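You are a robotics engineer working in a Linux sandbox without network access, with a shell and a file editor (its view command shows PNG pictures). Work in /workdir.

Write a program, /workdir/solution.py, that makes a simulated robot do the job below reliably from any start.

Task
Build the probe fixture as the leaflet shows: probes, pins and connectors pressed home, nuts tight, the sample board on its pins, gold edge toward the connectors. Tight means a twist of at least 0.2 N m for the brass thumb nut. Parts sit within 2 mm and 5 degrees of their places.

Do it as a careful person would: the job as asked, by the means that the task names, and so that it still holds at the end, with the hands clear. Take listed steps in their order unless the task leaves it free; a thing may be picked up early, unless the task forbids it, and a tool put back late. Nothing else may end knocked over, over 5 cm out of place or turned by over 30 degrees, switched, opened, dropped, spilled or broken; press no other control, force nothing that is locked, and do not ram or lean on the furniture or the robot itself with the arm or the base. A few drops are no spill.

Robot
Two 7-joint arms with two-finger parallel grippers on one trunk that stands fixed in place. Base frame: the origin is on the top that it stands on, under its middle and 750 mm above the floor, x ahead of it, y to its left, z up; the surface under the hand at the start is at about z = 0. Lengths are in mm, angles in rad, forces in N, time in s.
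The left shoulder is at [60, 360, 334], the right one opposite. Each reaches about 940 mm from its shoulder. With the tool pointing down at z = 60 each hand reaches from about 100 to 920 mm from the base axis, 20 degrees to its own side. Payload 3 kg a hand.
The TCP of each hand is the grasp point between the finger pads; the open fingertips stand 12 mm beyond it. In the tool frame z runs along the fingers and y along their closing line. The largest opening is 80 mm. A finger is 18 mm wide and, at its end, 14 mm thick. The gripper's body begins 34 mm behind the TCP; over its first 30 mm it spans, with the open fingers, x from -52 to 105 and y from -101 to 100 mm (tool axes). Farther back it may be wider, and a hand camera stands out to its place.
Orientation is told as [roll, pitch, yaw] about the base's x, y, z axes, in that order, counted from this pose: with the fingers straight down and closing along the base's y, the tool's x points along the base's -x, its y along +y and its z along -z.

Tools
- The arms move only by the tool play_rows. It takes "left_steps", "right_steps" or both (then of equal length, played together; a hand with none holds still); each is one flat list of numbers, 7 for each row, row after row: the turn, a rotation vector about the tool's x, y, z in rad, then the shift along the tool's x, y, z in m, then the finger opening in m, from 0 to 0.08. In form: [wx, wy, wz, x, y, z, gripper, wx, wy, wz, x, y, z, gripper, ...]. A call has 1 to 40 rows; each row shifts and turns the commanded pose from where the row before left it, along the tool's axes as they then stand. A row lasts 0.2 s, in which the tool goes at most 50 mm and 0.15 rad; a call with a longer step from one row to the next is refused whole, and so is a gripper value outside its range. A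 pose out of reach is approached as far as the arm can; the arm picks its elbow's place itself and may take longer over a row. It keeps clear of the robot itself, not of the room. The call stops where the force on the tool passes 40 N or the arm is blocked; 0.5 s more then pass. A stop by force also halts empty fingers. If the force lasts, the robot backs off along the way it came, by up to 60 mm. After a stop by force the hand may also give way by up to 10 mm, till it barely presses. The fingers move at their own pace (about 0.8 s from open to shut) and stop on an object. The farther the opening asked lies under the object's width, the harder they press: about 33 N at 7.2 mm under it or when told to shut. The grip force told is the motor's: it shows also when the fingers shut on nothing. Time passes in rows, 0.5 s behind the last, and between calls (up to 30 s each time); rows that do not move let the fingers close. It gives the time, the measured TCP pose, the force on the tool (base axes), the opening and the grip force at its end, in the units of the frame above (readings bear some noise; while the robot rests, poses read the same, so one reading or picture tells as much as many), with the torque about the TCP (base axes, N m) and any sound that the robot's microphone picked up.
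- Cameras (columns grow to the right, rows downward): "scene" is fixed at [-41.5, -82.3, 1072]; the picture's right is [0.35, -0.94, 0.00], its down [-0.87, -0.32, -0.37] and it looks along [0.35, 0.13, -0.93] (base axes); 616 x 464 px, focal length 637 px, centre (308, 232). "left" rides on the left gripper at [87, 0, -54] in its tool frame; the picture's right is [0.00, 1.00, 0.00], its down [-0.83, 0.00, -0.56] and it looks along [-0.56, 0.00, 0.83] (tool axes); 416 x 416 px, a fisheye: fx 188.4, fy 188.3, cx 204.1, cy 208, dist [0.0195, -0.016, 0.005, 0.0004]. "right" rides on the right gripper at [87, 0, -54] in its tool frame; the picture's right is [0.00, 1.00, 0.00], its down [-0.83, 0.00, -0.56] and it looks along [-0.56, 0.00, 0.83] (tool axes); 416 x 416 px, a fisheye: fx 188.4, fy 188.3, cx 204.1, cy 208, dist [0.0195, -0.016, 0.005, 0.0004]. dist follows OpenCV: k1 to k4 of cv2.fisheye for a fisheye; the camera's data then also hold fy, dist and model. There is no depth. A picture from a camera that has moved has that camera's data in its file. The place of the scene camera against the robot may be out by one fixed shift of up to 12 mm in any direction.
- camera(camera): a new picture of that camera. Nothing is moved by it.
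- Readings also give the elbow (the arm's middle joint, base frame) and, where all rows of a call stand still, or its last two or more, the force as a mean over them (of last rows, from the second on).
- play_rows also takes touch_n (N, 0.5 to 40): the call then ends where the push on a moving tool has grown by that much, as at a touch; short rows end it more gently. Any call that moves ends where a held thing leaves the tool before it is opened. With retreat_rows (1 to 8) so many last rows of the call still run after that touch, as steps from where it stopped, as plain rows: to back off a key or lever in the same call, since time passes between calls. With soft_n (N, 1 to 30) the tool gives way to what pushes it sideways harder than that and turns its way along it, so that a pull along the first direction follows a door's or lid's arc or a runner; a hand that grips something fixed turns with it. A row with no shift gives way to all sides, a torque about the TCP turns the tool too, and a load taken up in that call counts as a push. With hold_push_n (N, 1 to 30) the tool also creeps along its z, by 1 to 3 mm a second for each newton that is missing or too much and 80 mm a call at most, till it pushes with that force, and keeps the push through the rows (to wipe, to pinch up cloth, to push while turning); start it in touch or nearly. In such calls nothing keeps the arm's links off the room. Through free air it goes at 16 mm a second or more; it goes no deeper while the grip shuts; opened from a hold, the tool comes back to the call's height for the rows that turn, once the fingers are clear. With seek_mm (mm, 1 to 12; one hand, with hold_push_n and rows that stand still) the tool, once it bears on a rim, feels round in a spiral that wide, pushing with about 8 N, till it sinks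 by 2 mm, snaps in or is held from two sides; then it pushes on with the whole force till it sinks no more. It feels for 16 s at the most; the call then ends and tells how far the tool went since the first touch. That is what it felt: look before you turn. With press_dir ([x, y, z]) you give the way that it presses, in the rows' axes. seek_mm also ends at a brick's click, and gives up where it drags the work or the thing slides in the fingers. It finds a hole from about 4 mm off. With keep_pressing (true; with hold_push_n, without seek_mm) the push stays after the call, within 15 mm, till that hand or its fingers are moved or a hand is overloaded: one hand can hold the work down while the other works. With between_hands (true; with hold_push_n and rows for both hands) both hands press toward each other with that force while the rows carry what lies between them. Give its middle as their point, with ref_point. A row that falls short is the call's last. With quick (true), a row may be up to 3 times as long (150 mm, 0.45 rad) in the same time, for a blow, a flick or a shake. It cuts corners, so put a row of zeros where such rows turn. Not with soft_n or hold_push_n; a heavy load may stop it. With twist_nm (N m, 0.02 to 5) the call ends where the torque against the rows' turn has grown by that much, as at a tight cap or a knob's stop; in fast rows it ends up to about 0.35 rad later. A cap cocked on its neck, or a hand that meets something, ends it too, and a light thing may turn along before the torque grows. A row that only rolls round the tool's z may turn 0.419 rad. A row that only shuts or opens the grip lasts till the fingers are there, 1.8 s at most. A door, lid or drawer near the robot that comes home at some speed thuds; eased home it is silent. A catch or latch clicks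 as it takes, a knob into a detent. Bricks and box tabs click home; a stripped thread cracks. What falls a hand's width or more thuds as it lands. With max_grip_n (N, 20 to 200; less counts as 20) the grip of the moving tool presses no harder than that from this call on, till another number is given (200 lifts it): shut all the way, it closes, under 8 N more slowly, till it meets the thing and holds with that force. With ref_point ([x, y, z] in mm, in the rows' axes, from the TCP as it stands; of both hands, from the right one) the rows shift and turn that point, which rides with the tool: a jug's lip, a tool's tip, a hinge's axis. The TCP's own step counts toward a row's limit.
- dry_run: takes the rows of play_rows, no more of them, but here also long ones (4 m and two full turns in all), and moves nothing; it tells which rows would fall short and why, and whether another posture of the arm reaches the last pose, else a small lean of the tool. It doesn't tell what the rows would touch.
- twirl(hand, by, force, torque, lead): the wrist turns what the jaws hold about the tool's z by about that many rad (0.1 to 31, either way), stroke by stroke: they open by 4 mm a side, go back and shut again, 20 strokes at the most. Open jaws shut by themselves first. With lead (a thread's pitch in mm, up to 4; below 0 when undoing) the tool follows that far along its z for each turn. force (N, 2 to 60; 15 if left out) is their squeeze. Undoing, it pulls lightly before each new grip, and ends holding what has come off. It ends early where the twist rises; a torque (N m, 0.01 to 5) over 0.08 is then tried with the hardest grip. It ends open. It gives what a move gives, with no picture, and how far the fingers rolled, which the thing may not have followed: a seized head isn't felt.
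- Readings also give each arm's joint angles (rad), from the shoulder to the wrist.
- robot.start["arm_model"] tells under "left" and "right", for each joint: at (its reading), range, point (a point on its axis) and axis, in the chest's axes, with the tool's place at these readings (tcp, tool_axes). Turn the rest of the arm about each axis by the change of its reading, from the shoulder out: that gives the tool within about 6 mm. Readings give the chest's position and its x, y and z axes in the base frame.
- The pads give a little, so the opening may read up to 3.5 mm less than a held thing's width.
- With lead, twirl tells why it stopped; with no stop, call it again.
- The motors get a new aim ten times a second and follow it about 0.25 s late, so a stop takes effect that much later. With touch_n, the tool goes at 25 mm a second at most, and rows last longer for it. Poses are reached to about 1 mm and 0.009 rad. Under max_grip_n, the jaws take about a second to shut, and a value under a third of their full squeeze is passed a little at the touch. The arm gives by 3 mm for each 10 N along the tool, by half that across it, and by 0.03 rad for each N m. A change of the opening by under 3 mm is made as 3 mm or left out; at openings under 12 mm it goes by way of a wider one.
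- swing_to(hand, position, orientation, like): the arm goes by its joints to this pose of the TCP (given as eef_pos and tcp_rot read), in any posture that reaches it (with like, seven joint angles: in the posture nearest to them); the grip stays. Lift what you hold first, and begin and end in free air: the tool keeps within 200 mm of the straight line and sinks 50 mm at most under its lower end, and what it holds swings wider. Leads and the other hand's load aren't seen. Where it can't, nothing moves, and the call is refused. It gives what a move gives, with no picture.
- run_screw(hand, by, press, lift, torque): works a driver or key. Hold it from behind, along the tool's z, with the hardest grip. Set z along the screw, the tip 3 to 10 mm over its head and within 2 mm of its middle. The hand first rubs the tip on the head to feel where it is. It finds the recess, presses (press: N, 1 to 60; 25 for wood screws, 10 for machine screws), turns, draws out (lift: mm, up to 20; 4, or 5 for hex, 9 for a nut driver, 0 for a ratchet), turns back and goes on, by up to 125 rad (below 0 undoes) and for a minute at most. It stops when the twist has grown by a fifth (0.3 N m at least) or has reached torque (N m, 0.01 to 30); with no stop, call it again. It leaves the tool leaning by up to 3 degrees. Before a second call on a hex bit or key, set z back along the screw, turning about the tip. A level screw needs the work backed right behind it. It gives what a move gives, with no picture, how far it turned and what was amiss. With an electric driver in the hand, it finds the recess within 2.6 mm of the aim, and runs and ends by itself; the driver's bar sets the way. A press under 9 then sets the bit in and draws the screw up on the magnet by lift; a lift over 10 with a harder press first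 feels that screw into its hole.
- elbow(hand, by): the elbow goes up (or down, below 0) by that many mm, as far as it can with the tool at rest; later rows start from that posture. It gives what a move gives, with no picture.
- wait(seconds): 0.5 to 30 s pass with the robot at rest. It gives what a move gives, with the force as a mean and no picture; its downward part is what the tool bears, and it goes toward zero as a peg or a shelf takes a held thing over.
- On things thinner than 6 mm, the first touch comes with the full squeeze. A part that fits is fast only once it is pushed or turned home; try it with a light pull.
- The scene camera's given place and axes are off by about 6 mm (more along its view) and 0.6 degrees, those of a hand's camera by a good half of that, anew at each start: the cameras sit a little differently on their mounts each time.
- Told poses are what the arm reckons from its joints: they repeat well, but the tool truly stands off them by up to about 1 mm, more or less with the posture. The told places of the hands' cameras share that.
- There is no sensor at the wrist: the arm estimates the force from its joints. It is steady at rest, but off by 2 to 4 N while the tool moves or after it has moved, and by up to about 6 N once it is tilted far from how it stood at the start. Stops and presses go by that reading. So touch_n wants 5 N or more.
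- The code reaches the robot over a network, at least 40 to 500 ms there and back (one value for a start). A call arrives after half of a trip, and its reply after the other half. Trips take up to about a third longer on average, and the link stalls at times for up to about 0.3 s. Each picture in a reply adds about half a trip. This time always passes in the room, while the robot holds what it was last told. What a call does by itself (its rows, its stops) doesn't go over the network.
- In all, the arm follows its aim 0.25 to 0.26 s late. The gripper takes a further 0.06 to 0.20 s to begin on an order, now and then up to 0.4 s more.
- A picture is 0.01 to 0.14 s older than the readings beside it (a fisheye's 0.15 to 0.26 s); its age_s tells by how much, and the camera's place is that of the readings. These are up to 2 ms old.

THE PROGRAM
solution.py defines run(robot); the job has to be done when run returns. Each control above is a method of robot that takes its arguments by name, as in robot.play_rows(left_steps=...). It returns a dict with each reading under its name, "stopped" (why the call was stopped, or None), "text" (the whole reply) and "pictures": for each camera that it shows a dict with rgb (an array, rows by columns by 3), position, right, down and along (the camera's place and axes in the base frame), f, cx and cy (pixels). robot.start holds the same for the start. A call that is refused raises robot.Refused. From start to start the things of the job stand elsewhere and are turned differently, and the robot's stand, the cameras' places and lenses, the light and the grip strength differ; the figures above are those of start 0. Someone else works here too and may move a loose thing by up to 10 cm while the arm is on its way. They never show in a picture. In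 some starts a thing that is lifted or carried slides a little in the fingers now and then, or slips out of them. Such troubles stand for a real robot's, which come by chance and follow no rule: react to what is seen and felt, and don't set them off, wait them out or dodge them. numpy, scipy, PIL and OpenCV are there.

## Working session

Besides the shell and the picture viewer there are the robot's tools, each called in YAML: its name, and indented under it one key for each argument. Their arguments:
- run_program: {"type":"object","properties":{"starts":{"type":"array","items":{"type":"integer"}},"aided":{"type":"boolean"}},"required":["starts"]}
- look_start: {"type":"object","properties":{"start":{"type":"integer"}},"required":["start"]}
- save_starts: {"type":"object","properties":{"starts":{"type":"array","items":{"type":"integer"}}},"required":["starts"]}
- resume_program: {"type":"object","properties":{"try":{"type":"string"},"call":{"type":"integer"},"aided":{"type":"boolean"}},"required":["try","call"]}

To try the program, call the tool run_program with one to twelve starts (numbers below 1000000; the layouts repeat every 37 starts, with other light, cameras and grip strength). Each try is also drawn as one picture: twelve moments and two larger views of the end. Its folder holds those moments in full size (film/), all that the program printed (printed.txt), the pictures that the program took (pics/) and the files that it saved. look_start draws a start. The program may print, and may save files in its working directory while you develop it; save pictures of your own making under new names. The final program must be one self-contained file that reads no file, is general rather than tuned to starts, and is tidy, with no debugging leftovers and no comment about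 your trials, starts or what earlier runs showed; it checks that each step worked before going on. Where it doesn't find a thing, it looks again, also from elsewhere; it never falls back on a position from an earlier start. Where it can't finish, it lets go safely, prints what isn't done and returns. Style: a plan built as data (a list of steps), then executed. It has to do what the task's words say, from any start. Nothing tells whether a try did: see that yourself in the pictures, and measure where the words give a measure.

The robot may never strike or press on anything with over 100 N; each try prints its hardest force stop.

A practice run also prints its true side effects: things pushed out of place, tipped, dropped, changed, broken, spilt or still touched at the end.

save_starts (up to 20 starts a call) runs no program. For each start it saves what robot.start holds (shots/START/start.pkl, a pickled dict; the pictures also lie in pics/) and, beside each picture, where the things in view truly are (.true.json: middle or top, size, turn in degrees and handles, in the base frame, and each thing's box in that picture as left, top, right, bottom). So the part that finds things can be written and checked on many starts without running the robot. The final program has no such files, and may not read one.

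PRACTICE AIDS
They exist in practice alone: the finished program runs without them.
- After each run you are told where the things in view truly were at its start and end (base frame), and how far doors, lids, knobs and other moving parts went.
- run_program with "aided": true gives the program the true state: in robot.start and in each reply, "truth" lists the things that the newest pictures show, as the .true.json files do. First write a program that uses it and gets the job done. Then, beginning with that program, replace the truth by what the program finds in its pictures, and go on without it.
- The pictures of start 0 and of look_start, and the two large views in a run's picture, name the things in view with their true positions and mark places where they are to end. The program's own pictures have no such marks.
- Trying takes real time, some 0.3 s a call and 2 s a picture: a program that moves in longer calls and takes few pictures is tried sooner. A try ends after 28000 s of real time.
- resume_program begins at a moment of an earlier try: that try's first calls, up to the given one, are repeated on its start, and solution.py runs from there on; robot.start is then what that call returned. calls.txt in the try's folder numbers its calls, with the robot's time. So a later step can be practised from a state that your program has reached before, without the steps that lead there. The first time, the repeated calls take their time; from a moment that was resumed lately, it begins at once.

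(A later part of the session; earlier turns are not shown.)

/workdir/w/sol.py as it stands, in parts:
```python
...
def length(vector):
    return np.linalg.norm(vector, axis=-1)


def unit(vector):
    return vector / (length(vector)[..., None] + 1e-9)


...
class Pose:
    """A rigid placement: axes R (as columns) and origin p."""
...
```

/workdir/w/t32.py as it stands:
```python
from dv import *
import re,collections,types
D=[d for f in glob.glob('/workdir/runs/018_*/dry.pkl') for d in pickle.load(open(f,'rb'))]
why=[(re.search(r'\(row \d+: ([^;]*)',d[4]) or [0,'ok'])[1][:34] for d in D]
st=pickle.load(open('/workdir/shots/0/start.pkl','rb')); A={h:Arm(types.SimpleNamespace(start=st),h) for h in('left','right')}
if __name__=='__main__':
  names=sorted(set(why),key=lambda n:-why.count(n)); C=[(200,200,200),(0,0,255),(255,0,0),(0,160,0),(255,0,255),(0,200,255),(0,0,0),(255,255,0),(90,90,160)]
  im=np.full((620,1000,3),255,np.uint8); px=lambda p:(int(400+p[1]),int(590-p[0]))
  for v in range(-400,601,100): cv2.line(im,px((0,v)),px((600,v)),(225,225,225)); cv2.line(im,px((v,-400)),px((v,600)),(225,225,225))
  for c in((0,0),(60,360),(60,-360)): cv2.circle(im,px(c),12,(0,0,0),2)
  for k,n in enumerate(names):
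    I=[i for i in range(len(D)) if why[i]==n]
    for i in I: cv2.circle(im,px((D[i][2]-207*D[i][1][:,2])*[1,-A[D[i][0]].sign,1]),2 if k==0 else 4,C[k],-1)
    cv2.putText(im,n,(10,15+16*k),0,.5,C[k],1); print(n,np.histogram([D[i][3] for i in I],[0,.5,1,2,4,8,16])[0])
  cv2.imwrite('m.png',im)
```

View /workdir/w/m.png

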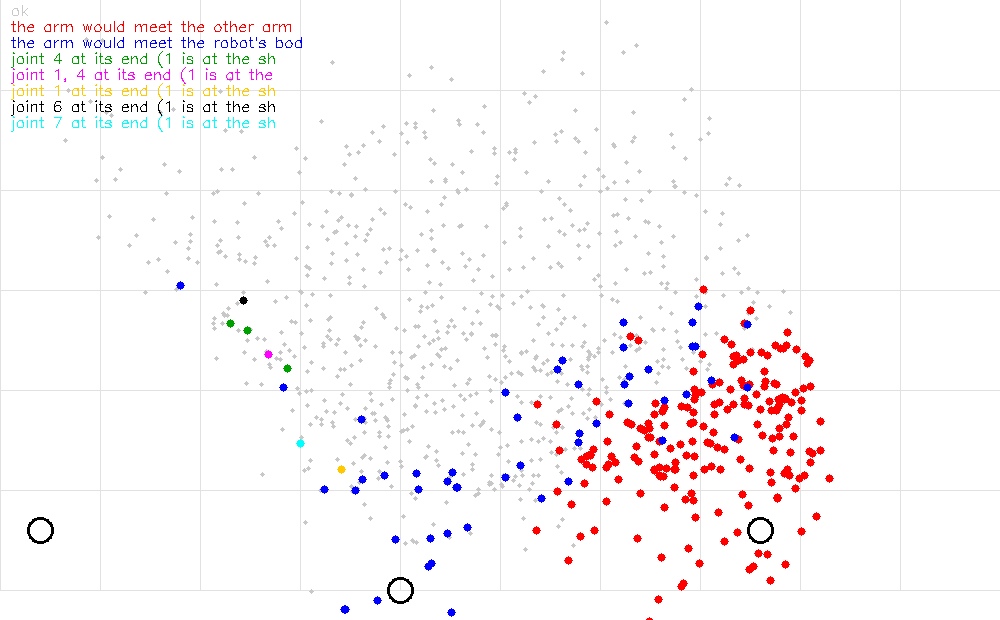

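```bash
cd /workdir/w; cat > t33.py <<'EOF'
from t32 import *
from scipy.optimize import minimize
np.set_printoptions(precision=0,suppress=True,linewidth=200)
K=[i for i in range(len(D)) if not why[i].startswith('joint')]; y=np.array([why[i]!='ok' for i in K])
PTS=np.array([(0,100,-70),(0,-100,-70),(105,0,-70),(0,0,-207)])
def feats(d):
    a=A[d[0]]; T=Pose(d[1],d[2]); P=T(PTS)
    w=P[3]; inward=a.shoulder+[0,0,300]-w; inward-=T.R[:,2]*(inward@T.R[:,2]); P=np.vstack([P,w+88*unit(inward)])
    return P[:,:2]*[1,-a.sign]
F=np.array([feats(D[i]) for i in K])
def margin(x):
    out=[]
    for c,r in (((x[0],360),x[1:4]),((x[4],0),x[5:8]),((x[0],-360),x[8:11])):
        out.append((length(F-np.array(c))-np.array(r)[[0,0,1,2,2]]))
    return np.array(out)
def loss(x):
    m=margin(x).min((0,2)); return np.logaddexp(0,np.where(y,m,-m)/12).sum()
x=np.array([60,130,130,200,-50,130,130,150,130,130,130.])
for _ in range(4): x=minimize(loss,x,method='Powell').x
print(x,loss(x)); m=margin(x).min((0,2)); B=[-300,-40,-20,-10,0,10,20,30,40,60,80,900]
print(B); print(np.histogram(m[y],B)[0]); print(np.histogram(m[~y],B)[0])
for i in np.argsort(-np.where(y,m,-1e3))[:8]: print(round(m[i]),why[K[i]],D[K[i]][2],D[K[i]][0],np.degrees(np.arccos(-D[K[i]][1][2,2])).round(),F[i].ravel(),D[K[i]][4][25:60])
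EOF
python3 t33.py
```

```text
[ 46. 122. 120. 194. -40.  68.  57.  98. -57. -66. 169.] 117.36509200525933
[-300, -40, -20, -10, 0, 10, 20, 30, 40, 60, 80, 900]
[147  39  14  26  17   4   1   2   2   0   1]
[  0   0   5  13  28  26  41  34 100  72 461]
116 the arm would meet the robot's bod [255.  81.  70.] right 45.0 [237. 114. 215. -34. 131.  77. 171. -38. 251. -53.] rt: row 12 (row 12: the arm would m
58 the arm would meet the robot's bod [221. 140.  15.] right 45.0 [161. 198. 205.  19.  98. 115. 108.  48. 179.   1.] rt: row 11 (row 11: the arm would m
48 the arm would meet the robot's bod [106. 284.  40.] right 45.0 [ 64. 182. 214. 315. 187. 191. 205. 178. 133. 129.] rt: row 9, 10, 11 (row 9: the arm w
37 the arm would meet the robot's bod [304. 220.  15.] left 0.0 [ 257. -132.  352. -308.  397. -170.  304. -220.  228. -264.] t: row 13 (row 13: the arm would me
33 the arm would meet the robot's bod [203. 117.  40.] left 0.0 [ 115.  -69.  290. -165.  253.  -25.  203. -117.  158. -193.] t: row 11 (row 11: the arm would me
26 the arm would meet the robot's bod [100.  75.  40.] left 0.0 [ 200.  -66.    1.  -84.  110. -180.  100.  -75.   88. -163.] t: row 11 (row 11: the arm would me
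18 the arm would meet the robot's bod [105.  11.  15.] left 45.0 [221.  24.  35.  41. 144. -49. 173. 118. 158.  56.] t: row 8 (row 8: the arm would meet
16 the arm would meet the other arm [167. -80.  40.] left 30.0 [ 76. 161. 211.  51. 213. 185.  98. 157. 101.  77.] t: row 11 (row 11: the arm would me
```

```bash
cd /workdir/w; wc -l src/*.py; cat src/10_head.py src/20_shape.py src/30_models.py
```

```text
   91 src/10_head.py
  117 src/20_shape.py
  155 src/30_models.py
  179 src/40_view.py
  213 src/50_match.py
  142 src/60_arm.py
  105 src/70_plan.py
  182 src/80_bench.py
  273 src/85_job.py
   39 src/90_plan.py
 1496 total
"""Builds the probe fixture with two arms and their hand cameras.

Lengths are in mm and angles in rad. Things are modelled as a few rods and blocks, whose
edges and colours are matched to the pictures. PLAN, at the end, lists the steps of the job.
"""
from collections import namedtuple
from copy import copy
from dataclasses import dataclass, replace
from functools import lru_cache
from itertools import product

import cv2
import numpy as np
from scipy.spatial.transform import Rotation

# ---------------------------------------------------------------- geometry

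X, Y, Z = np.eye(3)


def turn(vector):
    return Rotation.from_rotvec(vector).as_matrix()


def turn_of(matrix):
    return Rotation.from_matrix(matrix).as_rotvec()


def length(vector):
    return np.linalg.norm(vector, axis=-1)


def unit(vector):
    return vector / (length(vector)[..., None] + 1e-9)


def wrap(angle, period=2 * np.pi):
    return (angle + period / 2) % period - period / 2


def spread(low, high, step):
    """The middles of equal pieces of low..high, none longer than step."""
    count = max(1, int(np.ceil((high - low) / step)))
    return low + (np.arange(count) + 0.5) * (high - low) / count


class Pose:
    """A rigid placement: axes R (as columns) and origin p."""

    def __init__(self, R=np.eye(3), p=(0, 0, 0)):
        self.R, self.p = np.array(R, float), np.array(p, float)

    def __call__(self, points):
        return np.asarray(points) @ self.R.T + self.p

    def __matmul__(self, other):
        return Pose(self.R @ other.R, self(other.p))

    def __add__(self, shift):
        return Pose(self.R, self.p + shift)

    def inverse(self):
        return Pose(self.R.T, -self.R.T @ self.p)

    def turned(self, vector, pivot):
        R = turn(vector)
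        return Pose(R @ self.R, R @ (self.p - pivot) + pivot)

    @property
    def yaw(self):
        return np.arctan2(self.R[1, 0], self.R[0, 0])


def tool_axes(yaw, pitch=0.0, roll=0.0):
    return Rotation.from_euler("xyz", [roll, pitch, yaw]).as_matrix() @ np.diag([-1.0, 1, -1])


def tilt_of(direction):
    """The turn that takes the vertical to a direction."""
    return unit(np.cross(Z, direction)) * np.arccos(np.clip(direction[2], -1, 1))


def angle_between(one, other):
    return np.arccos(np.clip(((one.R * other.R).sum() - 1) / 2, -1, 1))


def around(point, reach):
    """A square area: least and most x, then y."""
    return point[0] - reach, point[0] + reach, point[1] - reach, point[1] + reach


# ---------------------------------------------------------------- shapes

Solid = namedtuple("Solid", "middle half round colour")


def rod(radius, low, high, colour=None, x=0, y=0):
    return Solid((x, y, (low + high) / 2), (radius, radius, (high - low) / 2), True, colour)


def block(long, wide, low, high, colour=None, x=0, y=0):
    return Solid((x, y, (low + high) / 2), (long / 2, wide / 2, (high - low) / 2), False, colour)


def hole(radius, level, x=0, y=0):
    return rod(radius, level, level, None, x, y)


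def edges_of(solid, step):
    """Rows of: place (3), direction (3), the two faces' normals (3, 3), radius, angle from the eye."""
    middle, half, none = np.array(solid.middle, float), np.array(solid.half, float), np.zeros(3)
    if solid.round:
        for side, angle in product((-1, 1) if half[2] else (1 if middle[2] else -1,), spread(0, 2 * np.pi, min(1.0, step / half[0]))):
            yield [*(middle + side * half[2] * Z), *none, *(side * Z), *none, half[0], angle]
        for side, level in product((-1, 1) if half[2] else (), spread(-half[2], half[2], step)):
            yield [*(middle + level * Z), *Z, *Z, *-Z, half[0], side * np.pi / 2]
        return
    for (i, j, k), a, b in product(((0, 1, 2), (1, 2, 0), (2, 0, 1)), (-1, 1), (-1, 1)):
        along, first, second = np.eye(3)[i], a * np.eye(3)[j], b * np.eye(3)[k]
        for t in spread(-half[i], half[i], step * max(1, half[i] / 30)) if half[i] > 2 else ():
            yield [*(middle + t * along + (first + second) * half), *along, *first, *second, 0, 0]


def points_in(solid, step, reach=1.0):
    """A grid of points through the solid, out to the given share of its size."""
    lines = [np.linspace(-h, h, int(np.ceil(2 * h / step)) + 1) for h in np.array(solid.half) * reach]
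    grid = np.array(list(product(*lines)))
    if solid.round:
        grid[:, :2] *= np.minimum(1, solid.half[0] * reach / (length(grid[:, :2]) + 1e-9))[:, None]
    return grid + solid.middle


class Shape:
    """Rods along z and blocks, in a thing's own frame. The first solid is its main body."""

    def __init__(self, *solids, step=3.0, middle=None):
        self.solids = solids
        self.bulk = [s for s in solids if s.half[2] > 0]
        self.middles = np.array([s.middle for s in self.bulk], float)
        self.halves = np.array([s.half for s in self.bulk], float)
        self.round = np.array([s.round for s in self.bulk])
        self.middle = np.array(middle or solids[0].middle, float)
        self.radius = (length(self.middles - self.middle) + length(self.halves)).max()
        self.edges = np.array([row for s in solids for row in edges_of(s, step)], np.float32)
        alike = np.hstack([self.edges[:, 3:13], (self.edges[:, 13] * self.edges[:, 5])[:, None]])
        self.groups = np.concatenate([[0], np.cumsum(np.diff(alike, axis=0).any(1))])
        cloud = np.vstack([points_in(s, max(5, step / 3)) for s in self.bulk])
        self.cloud = cloud[self.gap(cloud) > -0.5]
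        self.core = points_in(solids[0], max(4, max(solids[0].half) / 3), 0.6)
        spots = [(p, s.colour) for s in self.bulk if s.colour
                 for p in points_in(s, max(6, max(s.half) / 3), 0.7 if max(s.half) > 10 else 0.55)]
        self.spots = np.array([p for p, _ in spots], np.float32).reshape(-1, 3)
        self.tints = np.array([colour for _, colour in spots])

    def outline(self, eye, stride=1):
        """Edge points, their directions and which face the eye, for eyes (n, 3) in the own frame."""
        place, direction, first, second = (self.edges[::stride, i:i + 3] for i in (0, 3, 6, 9))
        radius, angle = self.edges[::stride, 12:13], self.edges[::stride, 13]
        sight = eye[:, None] - place
        bearing = np.arctan2(sight[..., 1], sight[..., 0]) + angle
        cos, sin = np.cos(bearing), np.sin(bearing)
        outward, onward = np.stack([cos, sin, 0 * cos], -1), np.stack([-sin, cos, 0 * cos], -1)
        rim = ~direction.any(1)
        facing = ((sight * first).sum(-1) > 0) | ((sight * second).sum(-1) > 0) | (rim & (np.cos(angle) > 0))
        return place + radius * outward, direction + rim[:, None] * onward, facing

    def entries(self, eye, points, grow=0.0):
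        """For each point and solid: at what share of the way from the eye the solid is entered."""
        start, way = eye - self.middles, (points - eye)[:, None] + 1e-7
        half = self.halves + grow
        ends = np.stack([(-half - start) / way, (half - start) / way])
        enter, leave = ends.min(0).max(-1), ends.max(0).min(-1)
        a, b = (way[..., :2] ** 2).sum(-1), (way * start)[..., :2].sum(-1)
        square = b * b - a * ((start[:, :2] ** 2).sum(-1) - half[:, 0] ** 2)
        root = np.sqrt(np.abs(square)) * np.sign(square)
        enter = np.where(self.round, np.maximum(enter, (-b - root) / a), enter)
        leave = np.where(self.round, np.minimum(leave, (-b + root) / a), leave)
        return np.where((enter < leave) & (enter > 0), enter, np.inf)

    def tints_seen(self, eye):
        """For each coloured spot: the colour that the eye meets on the way to it, and where."""
        entries = self.entries(eye, self.spots)
        fronts = eye + np.minimum(entries.min(1), 1)[:, None] * (self.spots - eye)
        return np.array([solid.colour or "" for solid in self.bulk])[entries.argmin(1)], fronts

    def from_above(self, axes):
        """A copy without the edges and spots that mostly lie hidden when it rests with these axes."""
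        eyes = self.middle + np.array([[110 * np.cos(a), 110 * np.sin(a), 200] for a in np.arange(12) * np.pi / 6]) @ axes
        points, _, facing = self.outline(eyes)
        shown = np.array([(self.entries(eye, row, -0.4) >= 1).all(1) for eye, row in zip(eyes, points)])
        spots = np.mean([self.tints_seen(eye)[0] == self.tints for eye in eyes], 0) > 0.45
        seen = copy(self)
        seen.edges = self.edges[(shown & facing).sum(0) > 0.6 * facing.sum(0)]
        seen.spots, seen.tints = self.spots[spots], self.tints[spots]
        return seen

    def lowest(self, pose):
        return (self.middles @ pose.R[2] - self.halves @ np.abs(pose.R[2])).min() + pose.p[2]

    def gap(self, points):
        """The distance of each point from the shape; below zero inside it."""
        offset = np.abs(np.asarray(points)[:, None] - self.middles)
        over = offset - self.halves
        over[:, self.round, 0] = length(offset[:, self.round, :2]) - self.halves[self.round, 0]
        over[:, self.round, 1] = -np.inf
        return (length(np.maximum(over, 0)) + np.minimum(over.max(-1), 0)).min(1)


# ---------------------------------------------------------------- the things

# Colours against the gripper's white: log(R/G), log(B/G), leeway in both, least and most brightness.
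COLOURS = {
    "red": (0.88, -0.07, 0.5, 0.3, 0.2, 2), "blue": (-0.37, 0.48, 0.3, 0.22, 0.2, 2),
    "green": (-0.65, -0.42, 0.45, 0.27, 0.2, 2), "brass": (0.18, -0.6, 0.17, 0.3, 0.2, 2),
    "yellow": (0.12, -0.42, 0.14, 0.2, 0.4, 2), "cyan": (-0.19, 0.03, 0.1, 0.06, 0.55, 2),
    "white": (0.03, -0.06, 0.09, 0.08, 0.65, 2), "grey": (-0.02, 0.0, 0.11, 0.12, 0.3, 0.95),
    "steel": (-0.04, 0.01, 0.13, 0.1, 0.25, 2), "black": (0, 0, 0.4, 0.4, 0.01, 0.47),
    "paper": (0.03, -0.04, 0.11, 0.09, 0.4, 2), "cloth": (0.15, -0.85, 0.15, 0.25, 0.3, 2),
}
FAINT_EDGE = 0.025

BASE_TOP, SOCKET_TOP, STUD_TOP = 35, 46, 79
SOCKETS = {"red": [(-28, 3), (28, 3), (28, 37)], "blue": [(0, 3), (-28, 37), (0, 37)]}
BUSHINGS = [(-56, 20), (56, 20)]
STUDS = [(-86, -18), (86, 58), (86, -18), (-86, 58)]

BASE = Shape(
    block(227, 168, 0, BASE_TOP, "cyan"),
    *[solid for colour, places in SOCKETS.items() for x, y in places
      for solid in (rod(5, BASE_TOP, SOCKET_TOP, colour, x, y), hole(2, SOCKET_TOP, x, y))],
    *[solid for x, y in BUSHINGS for solid in (rod(7, BASE_TOP, SOCKET_TOP, None, x, y), hole(3.7, SOCKET_TOP, x, y))],
    *[rod(3.9, BASE_TOP, STUD_TOP, None, x, y) for x, y in STUDS],
    block(40, 10, BASE_TOP, SOCKET_TOP, "black", -45, -66), block(30, 10, BASE_TOP, SOCKET_TOP, "black", 45, -66), step=4)

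PROBE_RACKS = list(product((-75, -25, 25), (-92, -46), [9]))
PIN_RACKS = [(75, -92, 9), (75, -46, 9)]
CONNECTOR_RACKS = {44: (-45, 92, 11), 34: (47, 92, 11)}
TRAY = Shape(
    block(200, 230, 0, 7, "grey"), *[rod(5.8, 7, 19, "black", x, y) for x, y, _ in PROBE_RACKS],
    *[rod(8, 7, 19, "black", x, y) for x, y, _ in PIN_RACKS], *[rod(3, 7, 19, None, x, 46) for x in (-75, -25, 25, 75)],
    *[block(long + 1.4, 14.3, 7, 21, "black", x, y) for long, (x, y, _) in CONNECTOR_RACKS.items()], step=4)

PLATE = Shape(
    block(204, 104, 0, 5, "yellow"), *[block(42.6, 9, 5, 18, "black", y=side * 45) for side in (-1, 1)],
    *[hole(4.1, 5, x, y - 20) for x, y in STUDS], *[hole(6.3, 5, x, y - 20) for x, y in BUSHINGS],
    *[hole(2.3, 5, x, y - 20) for places in SOCKETS.values() for x, y in places], step=4)
BOARD = Shape(
    block(136, 55.6, 0, 2.2, "green"), block(26.4, 27.8, 2.2, 18.3, "black", y=4),
    block(102.6, 6.8, 1.8, 2.7, "yellow", y=-24.4), block(18.5, 12.6, 2.2, 11.5, "white", 34, 15),
    *[hole(2.5, 2.2, x, y - 20) for x, y in BUSHINGS], step=4)
LEAFLET = Shape(block(420, 305, -2, 0, "paper", y=152.5), step=3, middle=(0, 30, -1))
LEAFLET_STAND = Shape(block(420, 305, -140, 0, "paper", y=152.5), step=50)
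PIN = Shape(rod(5.8, 10, 47, "steel"), rod(3.5, 0, 10), rod(2.2, 47, 56))
SPACER = Shape(rod(8.8, 0, 29, "white"), hole(4.1, 29), hole(4.1, 0))
NUT = Shape(rod(12.4, 4, 15.4, "brass"), rod(7.5, 0, 4, "brass"), hole(4.2, 15.4), hole(4.2, 0))


def probe(colour):
    return Shape(rod(5.4, 10, 24, colour), rod(1.5, 1.2, 10), rod(1.4, 24, 44))


def connector(long, colour):
    return Shape(block(long - 0.4, 12.7, 8.5, 28, colour), block(long - 7.5, 6, 0, 8.5, "black"))


@lru_cache(None)
def hand(narrow, wide):
    """The gripper in its tool frame. Each finger fills its way between the two openings."""
    fingers = [block(20, thick + (wide - narrow) / 2, low, high, y=side * (thick + (wide + narrow) / 2) / 2)
               for thick, low, high in ((14, -8, 12), (21, -18, -8), (29, -34, -18)) for side in (-1, 1)]
    return Shape(*fingers, block(44, 204, -110, -34), block(27, 34, -80, -45, x=-38.5),
                 block(38, 34, -85, -49, x=91), rod(48, -260, -110), step=20)


MOUNT = Pose(Rotation.from_euler("zy", [np.pi / 2, -0.5968]).as_matrix(), (86.55, 0, -53.35))
PADS = Shape(*[block(17.8, 9, -6.3, 8.6, "black", y=side * 44.5) for side in (-1, 1)], step=2)

# A way to rest: its axes, the turn about the vertical after which it looks the same (0: any),
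# how far it may lean and, where that is certain, the level of its foot.
Stance = namedtuple("Stance", "axes period lean level", defaults=(1.0, None))

# A way to be held: the tool's pose in the part's frame, the width between the pads, and how poor a hold it is.
Grip = namedtuple("Grip", "pose width cost")


def tipped(*degrees, axis=Y):
    return [Stance(turn(axis * np.radians(angle)), 2 * np.pi) for angle in degrees]


def grips(width, points, yaw=0.0, pitch=0.0, roll=0.0, backs=(0, 3.5), cost=0.0):
    """Grips at each of the points, best first: leaning or not, drawn back or not, the camera on either side."""
    leans = np.radians([0, 15, -15, 30, -30, 45, -45])
    for (rank, point), lean, back, way in product(enumerate(points), leans, backs, (0, np.pi)):
        R = tool_axes(yaw, pitch, roll) @ turn(lean * Y) @ turn(way * Z)
        yield Grip(Pose(R, point - back * R[:, 2]), width, cost + 0.7 * rank + 3 * abs(lean) + 0.15 * back)


def side_grips(width, *levels, yaw=0.0, cost=0.5):
    return grips(width, [level * Z for level in levels], yaw, np.pi / 2, backs=(0, 4, 7), cost=cost)


def spins(count):
    return [Pose(turn(2 * np.pi * i / count * Z)) for i in range(count)]


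@dataclass(eq=False)
class Kind:
    """twins: the turns that leave it as it was; racks: its places on the tray; shown: the share of it that shows."""
    name: str
    shape: Shape
    count: int
    stances: list
    twins: list = ()
    grips: list = ()
    racks: list = ()
    shown: float = 1.0

    def __post_init__(self):
        def fits(grip):
            fingers = hand(grip.width + 5, grip.width + 12)
            return (fingers.gap(grip.pose.inverse()(self.shape.cloud)).min() > 0.5
                    and self.shape.gap(grip.pose(fingers.cloud)).min() > 0.3)

        self.round = self.shape.solids[0].round
        self.grips = sorted(filter(fits, self.grips), key=lambda grip: grip.cost)


def probe_kind(colour):
    return Kind(f"{colour} probe", probe(colour), 3, tipped(90, 45, 135), spins(24),
                [*grips(11, [24.5 * Z], backs=(0, 2.5, 5)), *side_grips(11, 17, 6)], PROBE_RACKS)


def connector_kind(colour, long):
    along = [x * X for x in (0, long / 2 - 9, 9 - long / 2)]
    return Kind(f"{colour} connector", connector(long, colour), 1,
                [Stance(np.eye(3), np.pi, 0.2), *tipped(90, 45, axis=X), *tipped(90, 180, 45), *tipped(135, axis=X)], spins(2),
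                [*grips(13, [25 * Z + x for x in along], backs=(0, 3, 6)), *grips(long, [25 * Z], np.pi / 2, cost=1),
                 *side_grips(long, 16, 11, yaw=np.pi / 2), *grips(13, [12 * Z + along[2]], pitch=np.pi / 2, cost=1),
                 *grips(13, [12 * Z], pitch=np.pi, cost=1), *grips(long, [12 * Z], np.pi / 2, np.pi, cost=1),
                 *grips(28, [14 * Z + x for x in along], roll=np.pi / 2, backs=(4, 7), cost=1)],
                [CONNECTOR_RACKS[long]])


FLAT = Stance(np.eye(3), 2 * np.pi, 0, 0)
KINDS = {kind.name: kind for kind in (
    Kind("base", BASE, 1, [FLAT]),
    Kind("leaflet", LEAFLET, 1, [Stance(turn(-Z * np.pi / 2) @ turn(X * np.pi / 3), 1.2, 0, 4)], shown=0.8),
    Kind("plate", PLATE, 1, [Stance(np.eye(3), np.pi)], spins(2), [*grips(10, [(0, 45, 19)])]),
    Kind("board", BOARD, 1, [Stance(np.eye(3), 2 * np.pi)], spins(1), [*grips(28, [(0, 4, 15.5)], backs=(0, 3, 6))]),
    Kind("tray", TRAY, 1, [FLAT], shown=0.45),
    probe_kind("red"), probe_kind("blue"),
    Kind("pin", PIN, 2, tipped(90, 45, 135), spins(24),
         [*grips(12, [36 * Z, 42 * Z]), *side_grips(12, 28, 16)], PIN_RACKS),
    Kind("nut", NUT, 4, [Stance(np.eye(3), 0, 0.3), *tipped(90, 40, 135, 180)], spins(24),
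         [*grips(25, [15.5 * Z]), *side_grips(25, 10), *grips(25, [2.5 * Z], pitch=np.pi, cost=1)]),
    Kind("spacer", SPACER, 4, [Stance(np.eye(3), 0, 0.1), Stance(turn(Y * np.pi / 2), np.pi), *tipped(35)],
         spins(24) + [Pose(turn(np.pi * Y), 29 * Z) @ spin for spin in spins(24)],
         [*grips(17, [27 * Z, 30 * Z]), *side_grips(17, 14.5, 6),
          *grips(29, [(x, 0, 14.5) for x in (0, 5, -5)], roll=np.pi / 2, backs=(4,), cost=1)], shown=0.7),
    connector_kind("green", 34), connector_kind("grey", 44),
)}
```

```bash
cd /workdir/w; cat src/40_view.py src/50_match.py
```

```text
# ---------------------------------------------------------------- pictures

def pick_up(image, pixels):
    """The image's values at fractional pixel places; zero outside it."""
    flat = np.float32(pixels).reshape(-1, 2)
    padded = np.vstack([flat, np.zeros((1024 - len(flat) % 1024, 2), np.float32)]).reshape(-1, 1024, 2)
    values = cv2.remap(image, padded, None, cv2.INTER_LINEAR)
    return values.reshape(-1, *image.shape[2:])[:len(flat)].reshape(pixels.shape[:-1] + image.shape[2:])


def blur(image, width):
    return cv2.GaussianBlur(image, (0, 0), width) if width else image


def eye_of(picture):
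    axes = np.array([picture["right"], picture["down"], picture["along"]]).T
    return Pose(Rotation.from_matrix(axes).as_matrix(), picture["position"])


class View:
    """One picture of a hand's fisheye camera, with the place that it was taken from."""

    def __init__(self, picture, eye, white=(190, 190, 190)):
        self.eye, self.rgb, self.white = eye, np.float32(picture["rgb"]), np.float32(white)
        self.focal = np.float32([picture["f"], picture["fy"]])
        self.centre = np.float32([picture["cx"], picture["cy"]])
        self.dist = [float(k) for k in picture["dist"]]
        height, width = self.rgb.shape[:2]
        self.pixels = np.float32(np.dstack(np.meshgrid(np.arange(width), np.arange(height))))
        self.clear = np.float32(length(self.pixels - self.centre) < 0.485 * width)
        self.maps, self.bare = {}, self

    def project(self, points):
        q = (np.float32(points) - np.float32(self.eye.p)) @ np.float32(self.eye.R)
        across = np.hypot(q[..., 0], q[..., 1]) + 1e-6
        angle = np.arctan2(across, q[..., 2])
        square, (k1, k2, k3, k4) = angle * angle, self.dist
        bent = angle * (1 + square * (k1 + square * (k2 + square * (k3 + square * k4))))
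        return q[..., :2] * (bent / across)[..., None] * self.focal + self.centre

    def rays(self, pixels):
        flat = (pixels - self.centre) / self.focal
        angle = bent = length(flat)[..., None]
        for _ in range(3):
            angle = bent / (1 + sum(k * angle ** (2 * i + 2) for i, k in enumerate(self.dist)))
        return np.concatenate([unit(flat) * np.sin(angle), np.cos(angle)], -1) @ self.eye.R.T

    def cover(self, shape, pose, grow=1.5):
        """Leaves out the part of the picture that this shape hides; the whole is kept as bare."""
        self.bare = copy(self)
        coarse = self.pixels[1::3, 1::3]
        inward = pose.inverse()
        far = inward(self.eye.p + 1000 * self.rays(coarse.reshape(-1, 2)))
        free = np.isinf(shape.entries(inward(self.eye.p), far, grow)).all(1).reshape(coarse.shape[:2])
        self.clear = self.clear * (cv2.resize(np.float32(free), self.clear.shape[::-1]) > 0.7)

    def sees(self, points):
        return pick_up(self.clear, self.project(points)) > 0.99

    def lines(self, width):
        """The direction of the local edge, as a doubled angle; of length one on a clear edge."""
        if "lines" not in self.maps:
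            log = np.log(self.rgb + 10)
            gx, gy = (cv2.Scharr(log, -1, *d, scale=1 / 32) for d in ((1, 0), (0, 1)))
            xx, yy, xy = (gx * gx).mean(-1), (gy * gy).mean(-1), (gx * gy).mean(-1)
            self.maps["lines"] = np.dstack([xx - yy, 2 * xy]) / (xx + yy + FAINT_EDGE ** 2)[..., None]
        if ("lines", width) not in self.maps:
            self.maps["lines", width] = blur(self.maps["lines"], width)
        return self.maps["lines", width]

    def busy(self, width):
        """How rich in edges each pixel's surroundings are."""
        if ("busy", width) not in self.maps:
            self.maps["busy", width] = blur(length(self.lines(1.0)), width)
        return self.maps["busy", width]

    def colour(self, name, width=0):
        """How well each pixel has the named colour, from zero to one."""
        if name not in self.maps:
            red, blue, red_leeway, blue_leeway, least, most = COLOURS[name]
            log = np.log((self.rgb + 10) / (self.white + 10))
            off = (((log[..., 0] - log[..., 1] - red) / red_leeway) ** 2
                   + ((log[..., 2] - log[..., 1] - blue) / blue_leeway) ** 2)
            light = np.exp(log.max(-1))
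            self.maps[name] = 1 / (1 + off ** 3 + (least / light) ** 10 + (light / most) ** 10)
        if (name, width) not in self.maps:
            self.maps[name, width] = blur(self.maps[name], width)
        return self.maps[name, width]


@dataclass(eq=False)
class Thing:
    shape: Shape
    pose: Pose
    kind: Kind = None
    stance: Stance = None
    score: float = 1.0
    seat: Pose = None

    @property
    def middle(self):
        return self.pose(self.shape.middle)

    def gap(self, points):
        return self.shape.gap(self.pose.inverse()(points))


def unhidden(view, points, things):
    """Which points the view shows, with these things in the way."""
    seen = view.sees(points)
    ways = unit(points - view.eye.p)
    for thing in things:
        near = seen & (length(np.cross(ways, thing.middle - view.eye.p)) < thing.shape.radius)
        if near.any():
            inward = thing.pose.inverse()
            seen[near] = (thing.shape.entries(inward(view.eye.p), inward(points[near]), -0.4) >= 1).all(1)
    return seen


def trace(view, shape, pose, others=()):
    """The visible edge points of a placed shape, their pixels, the normals there and their edges' numbers."""
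    points, directions, facing = shape.outline(pose.inverse()(view.eye.p)[None])
    points, directions = pose(points[facing]), directions[facing] @ pose.R.T
    pixels = view.project(points)
    along = view.project(points + directions) - pixels
    scale = view.focal[0] / length(points - view.eye.p)
    keep = unhidden(view, points, [Thing(shape, pose), *others]) & (length(along) > 0.25 * scale)
    return points[keep], pixels[keep], unit(along[keep])[:, ::-1] * [-1, 1], shape.groups[facing[0]][keep]


def edge_offsets(view, pixels, normals, window):
    """How far along each normal the picture's edge lies, and how clear it is there."""
    places = np.arange(-int(5 * window) - 2, int(5 * window) + 3) / 2
    profile = pick_up(view.rgb, pixels[:, None] + places[:, None] * normals[:, None])
    change = profile[:, 2:] - profile[:, :-2]
    slope = length(change)
    clearness = np.tanh(slope / (length(profile[:, 1:-1]) + 20) / (2 * FAINT_EDGE))
    left, middle, right = slope[:, :-2], slope[:, 1:-1], slope[:, 2:]
    merit = ((middle >= left) & (middle > right)) * (clearness * slope ** 0.3)[:, 1:-1]
    best = np.argmax(merit * np.exp(-0.5 * (places[2:-2] / window) ** 2), 1)
    at = np.arange(len(best)), best
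    nudge = 0.25 * (right - left)[at] / (2 * middle - left - right + 1e-6)[at]
    offsets = places[2:-2][best] + np.clip(nudge, -0.5, 0.5)
    lines = pick_up(view.lines(0), pixels + offsets[:, None] * normals)
    return offsets, np.clip(agreement(lines, normals), 0, 1) * (merit[at] > 0)


def agreement(lines, normals):
    nx, ny = normals[..., 0], normals[..., 1]
    return lines[..., 0] * (nx * nx - ny * ny) + lines[..., 1] * 2 * nx * ny


def fit(shape, pose, views, doubt, others=(), axes=np.eye(3), pivot=None, reach=np.inf):
    """Moves a pose till the shape's edges lie on those of the views.

    doubt tells how far it may be off: three turns about the pivot and three shifts, in the given axes.
    Edges count less and less beyond the reach from the pivot.
    """
    pivot = pose(shape.middle) if pivot is None else pivot
    doubt, moved = np.array(doubt, float), np.zeros(6)
    for window in (2.5, 1.8, 1.2, 0.9, 0.9):
        normal, target = np.eye(6), -moved
        for view in views:
            points, pixels, normals, _ = trace(view, shape, pose, others)
            if len(points) < 4:
                continue
            offsets, clearness = edge_offsets(view, pixels, normals, window)
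            pull = ((view.project(points[:, None] + np.eye(3) / 2) - pixels[:, None]) * normals[:, None]).sum(-1) * 2
            slopes = np.hstack([np.cross(points - pivot, pull) @ axes, pull @ axes]) * doubt
            weights = clearness / (1 + (offsets / (0.6 * window)) ** 2) / window ** 2 / (1 + (length(points - pivot) / reach) ** 4)
            normal = normal + slopes.T @ (slopes * weights[:, None])
            target = target + slopes.T @ (offsets * weights)
        step = np.linalg.solve(normal, target)
        moved += step
        vector, shift = (step * doubt).reshape(2, 3) @ axes.T
        pose, pivot = pose.turned(vector, pivot) + shift, pivot + shift
    return pose


def weighted(views, middles):
    """Each view with the numbers of the places that it is among the nearest to, and its weight for them."""
    ranges = np.array([length(middles - view.eye.p) for view in views])
    for view, row in zip(views, ranges):
        near = np.flatnonzero(row < 400)
        row[near] *= np.where(view.sees(middles[near]), 1, 3)
    for view, weight in zip(views, (ranges.min(0) / ranges) ** 2):
        near = np.flatnonzero(weight > 0.4)
        for start in range(0, len(near), 2000):
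            yield view, near[start:start + 2000], weight[near[start:start + 2000]]


def colour_share(shape, R, middles, views, width, count=20):
    """For many poses at once: how much of the shape's colours the views show there."""
    shares = 1.0
    for name in dict.fromkeys(shape.tints):
        spots = shape.spots[shape.tints == name] - np.float32(shape.middle)
        spots = spots[np.linspace(0, len(spots) - 1, min(len(spots), count)).astype(int)]
        sums = np.zeros((2, len(R)))
        for view, at, weight in weighted(views, middles):
            pixels = view.project(spots @ np.float32(R[at]).transpose(0, 2, 1) + middles[at, None])
            seen = pick_up(view.clear, pixels)
            sums[:, at] += weight * np.array([pick_up(view.colour(name, width), pixels) * seen, 0.8 * seen + 0.2]).sum(2)
        shares = shares * (sums[0] / sums[1] + (0 if name == shape.solids[0].colour else 0.7))
    return shares


def edge_share(shape, R, middles, views, width, count):
    """For many poses at once: how well about so many points of the shape's edges match the views."""
    sums = np.zeros((2, len(R)))
    for view, at, weight in weighted(views, middles):
        axes = np.float32(R[at]).transpose(0, 2, 1)
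        origin = np.float32(middles[at] - R[at] @ shape.middle)[:, None]
        eyes = ((np.float32(view.eye.p) - origin) @ np.float32(R[at]))[:, 0]
        points, directions, facing = shape.outline(eyes, 1 + len(shape.edges) // count)
        pixels = view.project(points @ axes + origin)
        along = unit(view.project((points + directions) @ axes + origin) - pixels)
        seen = facing * pick_up(view.clear, pixels)
        agreed = -agreement(pick_up(view.lines(width), pixels), along)
        sums[:, at] += weight * np.array([agreed * seen, 0.8 * seen + 0.2 * facing]).sum(2)
    return sums[0] / (sums[1] + 1e-6) + 0.1


def match(thing, views, others=()):
    """How well a placed thing explains the views, from zero to one. A missing edge or colour weighs heavily."""
    shape, pose = thing.shape, thing.pose
    edges, colours, most = np.zeros((2, shape.groups[-1] + 1)), {}, 0
    for view in views:
        weight = (100 / length(view.eye.p - thing.middle)) ** 2
        _, pixels, normals, groups = trace(view, shape, pose, others)
        offsets, clearness = edge_offsets(view, pixels, normals, 1.0)
        np.add.at(edges[0], groups, weight * clearness * np.exp(-0.7 * offsets ** 2))
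        np.add.at(edges[1], groups, weight)
        most = max(most, len(groups) / len(shape.edges))
        tints, fronts = shape.tints_seen(pose.inverse()(view.eye.p))
        spots, seen = pose(shape.spots), unhidden(view, pose(fronts), others)
        for name in set(tints[seen]) - {""}:
            shown = pick_up(view.colour(name), view.project(spots[seen & (tints == name)]))
            colours[name] = colours.get(name, 0) + weight * np.array([shown.sum(), len(shown)])
    if not colours or not edges.any():
        return 0.0
    shares = [(np.sqrt(got * total).sum() / total.sum()) ** 2 for got, total in (edges, np.transpose(list(colours.values())))]
    return np.prod(shares) * min(1, most / 0.15) / thing.kind.shown


def calibrate(pictures):
    """From pictures of an open hand: its camera's place in the tool frame, and the gripper's colour."""
    view = View({**pictures[0], "rgb": np.median([picture["rgb"] for picture in pictures], 0)}, MOUNT)
    shifts = np.array(list(product(np.arange(-10, 10.1, 1.0), repeat=3)))
    tried = PADS, np.tile(np.eye(3), (len(shifts), 1, 1)), PADS.middle + shifts, [view], 1.0
    rough = Pose(p=shifts[np.argmax(edge_share(*tried, 100) * colour_share(*tried))])
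    pads = fit(PADS, rough, [view], [0.004] * 3 + [3] * 3, pivot=MOUNT.p)
    return pads.inverse() @ MOUNT, pick_up(blur(view.rgb, 5), view.project(np.array([22, 0, -52])))


# ---------------------------------------------------------------- finding things

SURE, LIKELY = 0.41, 0.28


def nearest(views, point, count=4):
    """The views that show a point best."""
    ranked = sorted((view for view in views if view.sees(point)), key=lambda view: length(view.eye.p - point))
    return [view for view in ranked[:count] if length(view.eye.p - point) < 2.4 * length(ranked[0].eye.p - point)]


def best_apart(scores, points, apart, count):
    """The numbers of the best scores whose points lie apart."""
    chosen, scores = [], scores.copy()
    while len(chosen) < count and len(scores) and scores.max() > 0:
        chosen.append(scores.argmax())
        scores[length(points - points[chosen[-1]]) < apart] = 0
    return chosen


def seen_from_all(views, points, image_of):
    """The mean, over the nearest views, of what a map made from each view shows at the points."""
    sums = np.zeros((2, len(points)))
    for view, at, weight in weighted(views, points):
        pixels = view.project(points[at])
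        sums[:, at] += weight * pick_up(view.clear, pixels) * np.array([pick_up(image_of(view), pixels), 1 + 0 * at])
    return sums[0] / (sums[1] + 0.05)


def promising(shape, middles, views, others):
    """The free places where the views show the shape's main colour and some edges; lone patches first."""
    reach, tint = min(12, round(np.sort(shape.halves[0])[1] / 3, 1)), shape.solids[0].colour
    merit = seen_from_all(views, middles, lambda view: view.colour(tint, reach))
    merit *= np.tanh(8 * seen_from_all(views, middles, lambda view: view.busy(2.5 * reach)))
    middles, merit = middles[merit > 0.12], merit[merit > 0.12]
    if shape.radius < 50 and len(middles):
        merit *= 1.1 - seen_from_all(views, middles, lambda view: view.colour(tint, 12))
    middles = middles[np.argsort(-merit)]
    for other in others:
        near = np.flatnonzero(length(middles - other.middle) < other.shape.radius + 4)
        middles = np.delete(middles, near[other.gap(middles[near]) < 2], 0)
    return middles[:8000 if tint in ("grey", "steel") else 1200]


def polish(shape, stance, R, middles, views, step):
    """Improves rough poses by trying many around each of them, in ever smaller steps."""
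    free = np.array([stance.lean, stance.lean, stance.period > 0, 1, 1, 1.5 * (stance.level is None)])
    trials = np.random.default_rng(0).normal(size=(int(20 * free.sum()), 6)) * free
    trials[0] = 0
    for size in step * np.array([0.8, 0.55, 0.35, 0.2]):
        tried_R = turn(trials[:, :3] * size / shape.radius) @ R[:, None]
        tried_middles = middles[:, None] + trials[:, 3:] * size
        tried = shape, tried_R.reshape(-1, 3, 3), tried_middles.reshape(-1, 3), views, round(1 + size) / 2
        best = np.arange(len(R)), (edge_share(*tried, 130) * colour_share(*tried)).reshape(len(R), -1).argmax(1)
        R, middles = tried_R[best], tried_middles[best]
    return [Pose(axes, middle - axes @ shape.middle) for axes, middle in zip(R, middles)]


def settle(thing, views, others, shift=3.0):
    """Fits a resting thing to the views, and scores it anew."""
    lean, rise = 0.1 * thing.stance.lean, shift if thing.stance.level is None else 0.7
    thing.pose = fit(thing.shape, thing.pose, views, [lean, lean, 0.2, shift, shift, rise], others)
    thing.score = match(thing, views, others)
    return thing


def straighten(thing):
    """Lays a thing that is nearly level quite level. A round one is turned so that its y axis is level."""
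    pose, axis = thing.pose, thing.pose.R[:, 2]
    if thing.kind.round and abs(axis[2]) < 0.999:
        level = unit(np.cross(Z, axis))
        pose = Pose(np.array([np.cross(level, axis), level, axis]).T, pose.p)
    tilt = min((tilt_of(way) for way in (*pose.R.T, *-pose.R.T) if way[2] > 0.5), key=length)
    thing.pose = pose.turned(-tilt, thing.middle) if length(tilt) * thing.shape.radius < 1.6 else pose
    return thing


def search(kind, stance, count, views, area, levels, others):
    """Candidates for a kind of thing in one stance, in an area (least and most x, then y), at about these levels."""
    shape = kind.shape.from_above(stance.axes)
    step = float(np.clip(shape.radius / 9, 2.5, 7))
    lift = -((kind.shape.cloud - shape.middle) @ stance.axes.T)[:, 2].min()
    heights = lift + np.array(levels if stance.level is None else [stance.level])
    middles = np.array(list(product(spread(*area[:2], step), spread(*area[2:], step), heights)))
    yaws = spread(-stance.period / 2, stance.period / 2, 1.8 * step / shape.radius)
    middles = promising(shape, middles, views, others)
    if not len(middles):
        return []
    R, middles = np.tile(turn(yaws[:, None] * Z) @ stance.axes, (len(middles), 1, 1)), np.repeat(middles, len(yaws), 0)
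    width = round(step) / 2
    if len(R) > 5000:
        rough = (colour_share(shape, R, middles, views, width, 8) if shape.radius > 50
                 else edge_share(shape, R, middles, views, width, 24))
        kept = np.argsort(-rough)[:5000]
        R, middles = R[kept], middles[kept]
    scores = colour_share(shape, R, middles, views, width) * edge_share(shape, R, middles, views, width, 100)
    keys = np.hstack([middles * [1, 1, 0.3], R[:, :, 0] * shape.radius / 2, R[:, :, 2] * shape.radius / 2])
    best = best_apart(scores, keys, 3.5 * step, 2 * count + (2 if shape.radius > 50 else 12))
    things = [Thing(kind.shape, pose, kind, stance) for pose in (polish(shape, stance, R[best], middles[best], views, step) if best else ())]
    return [settle(thing, nearest(views, thing.middle), others) for thing in things]


def overlap(one, other):
    """Whether two things claim the same space."""
    if length(one.middle - other.middle) > one.shape.radius + other.shape.radius:
        return False
    return any((b.gap(a.pose(a.shape.core)) < 0).mean() > 0.2 for a, b in ((one, other), (other, one)))


def find(kind, count, views, area, levels, others, stances):
    """Up to so many things of a kind, best first. Later stances are tried only while some are missing."""
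    candidates, best = [], []
    for stance in stances:
        sure = [thing for thing in best if thing.score >= SURE]
        if len(sure) == count:
            break
        candidates += search(kind, stance, count - len(sure), views, area, levels, [*others, *sure])
        best = []
        for thing in sorted(candidates, key=lambda thing: -thing.score):
            if thing.score >= LIKELY and len(best) < count and not any(overlap(thing, t) for t in [*best, *others]):
                best.append(thing)
    for view in views:
        view.maps.clear()
    return best


def find_bulky(views, area):
    """Points on what else stands on the table: dark bins, which are tall, and cloth."""
    xs, ys = spread(*area[:2], 8), spread(*area[2:], 8)
    grid = np.array(list(product(xs, ys, [40.0])))
    dark, cloth = (seen_from_all(views, grid, lambda view: view.colour(name)) for name in ("black", "cloth"))
    taken = cv2.morphologyEx(np.uint8(dark + cloth > 0.55).reshape(len(xs), -1), cv2.MORPH_OPEN, np.ones((6, 6)))
    count, labels = cv2.connectedComponents(taken)
    patches = [labels.ravel() == label for label in range(1, count)]
    return np.vstack([np.zeros((0, 3))] + [grid[patch] + rise * Z for patch in patches
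                                           for rise in ((5, 40, 75) if dark[patch].mean() > 0.2 else (5,))])
```

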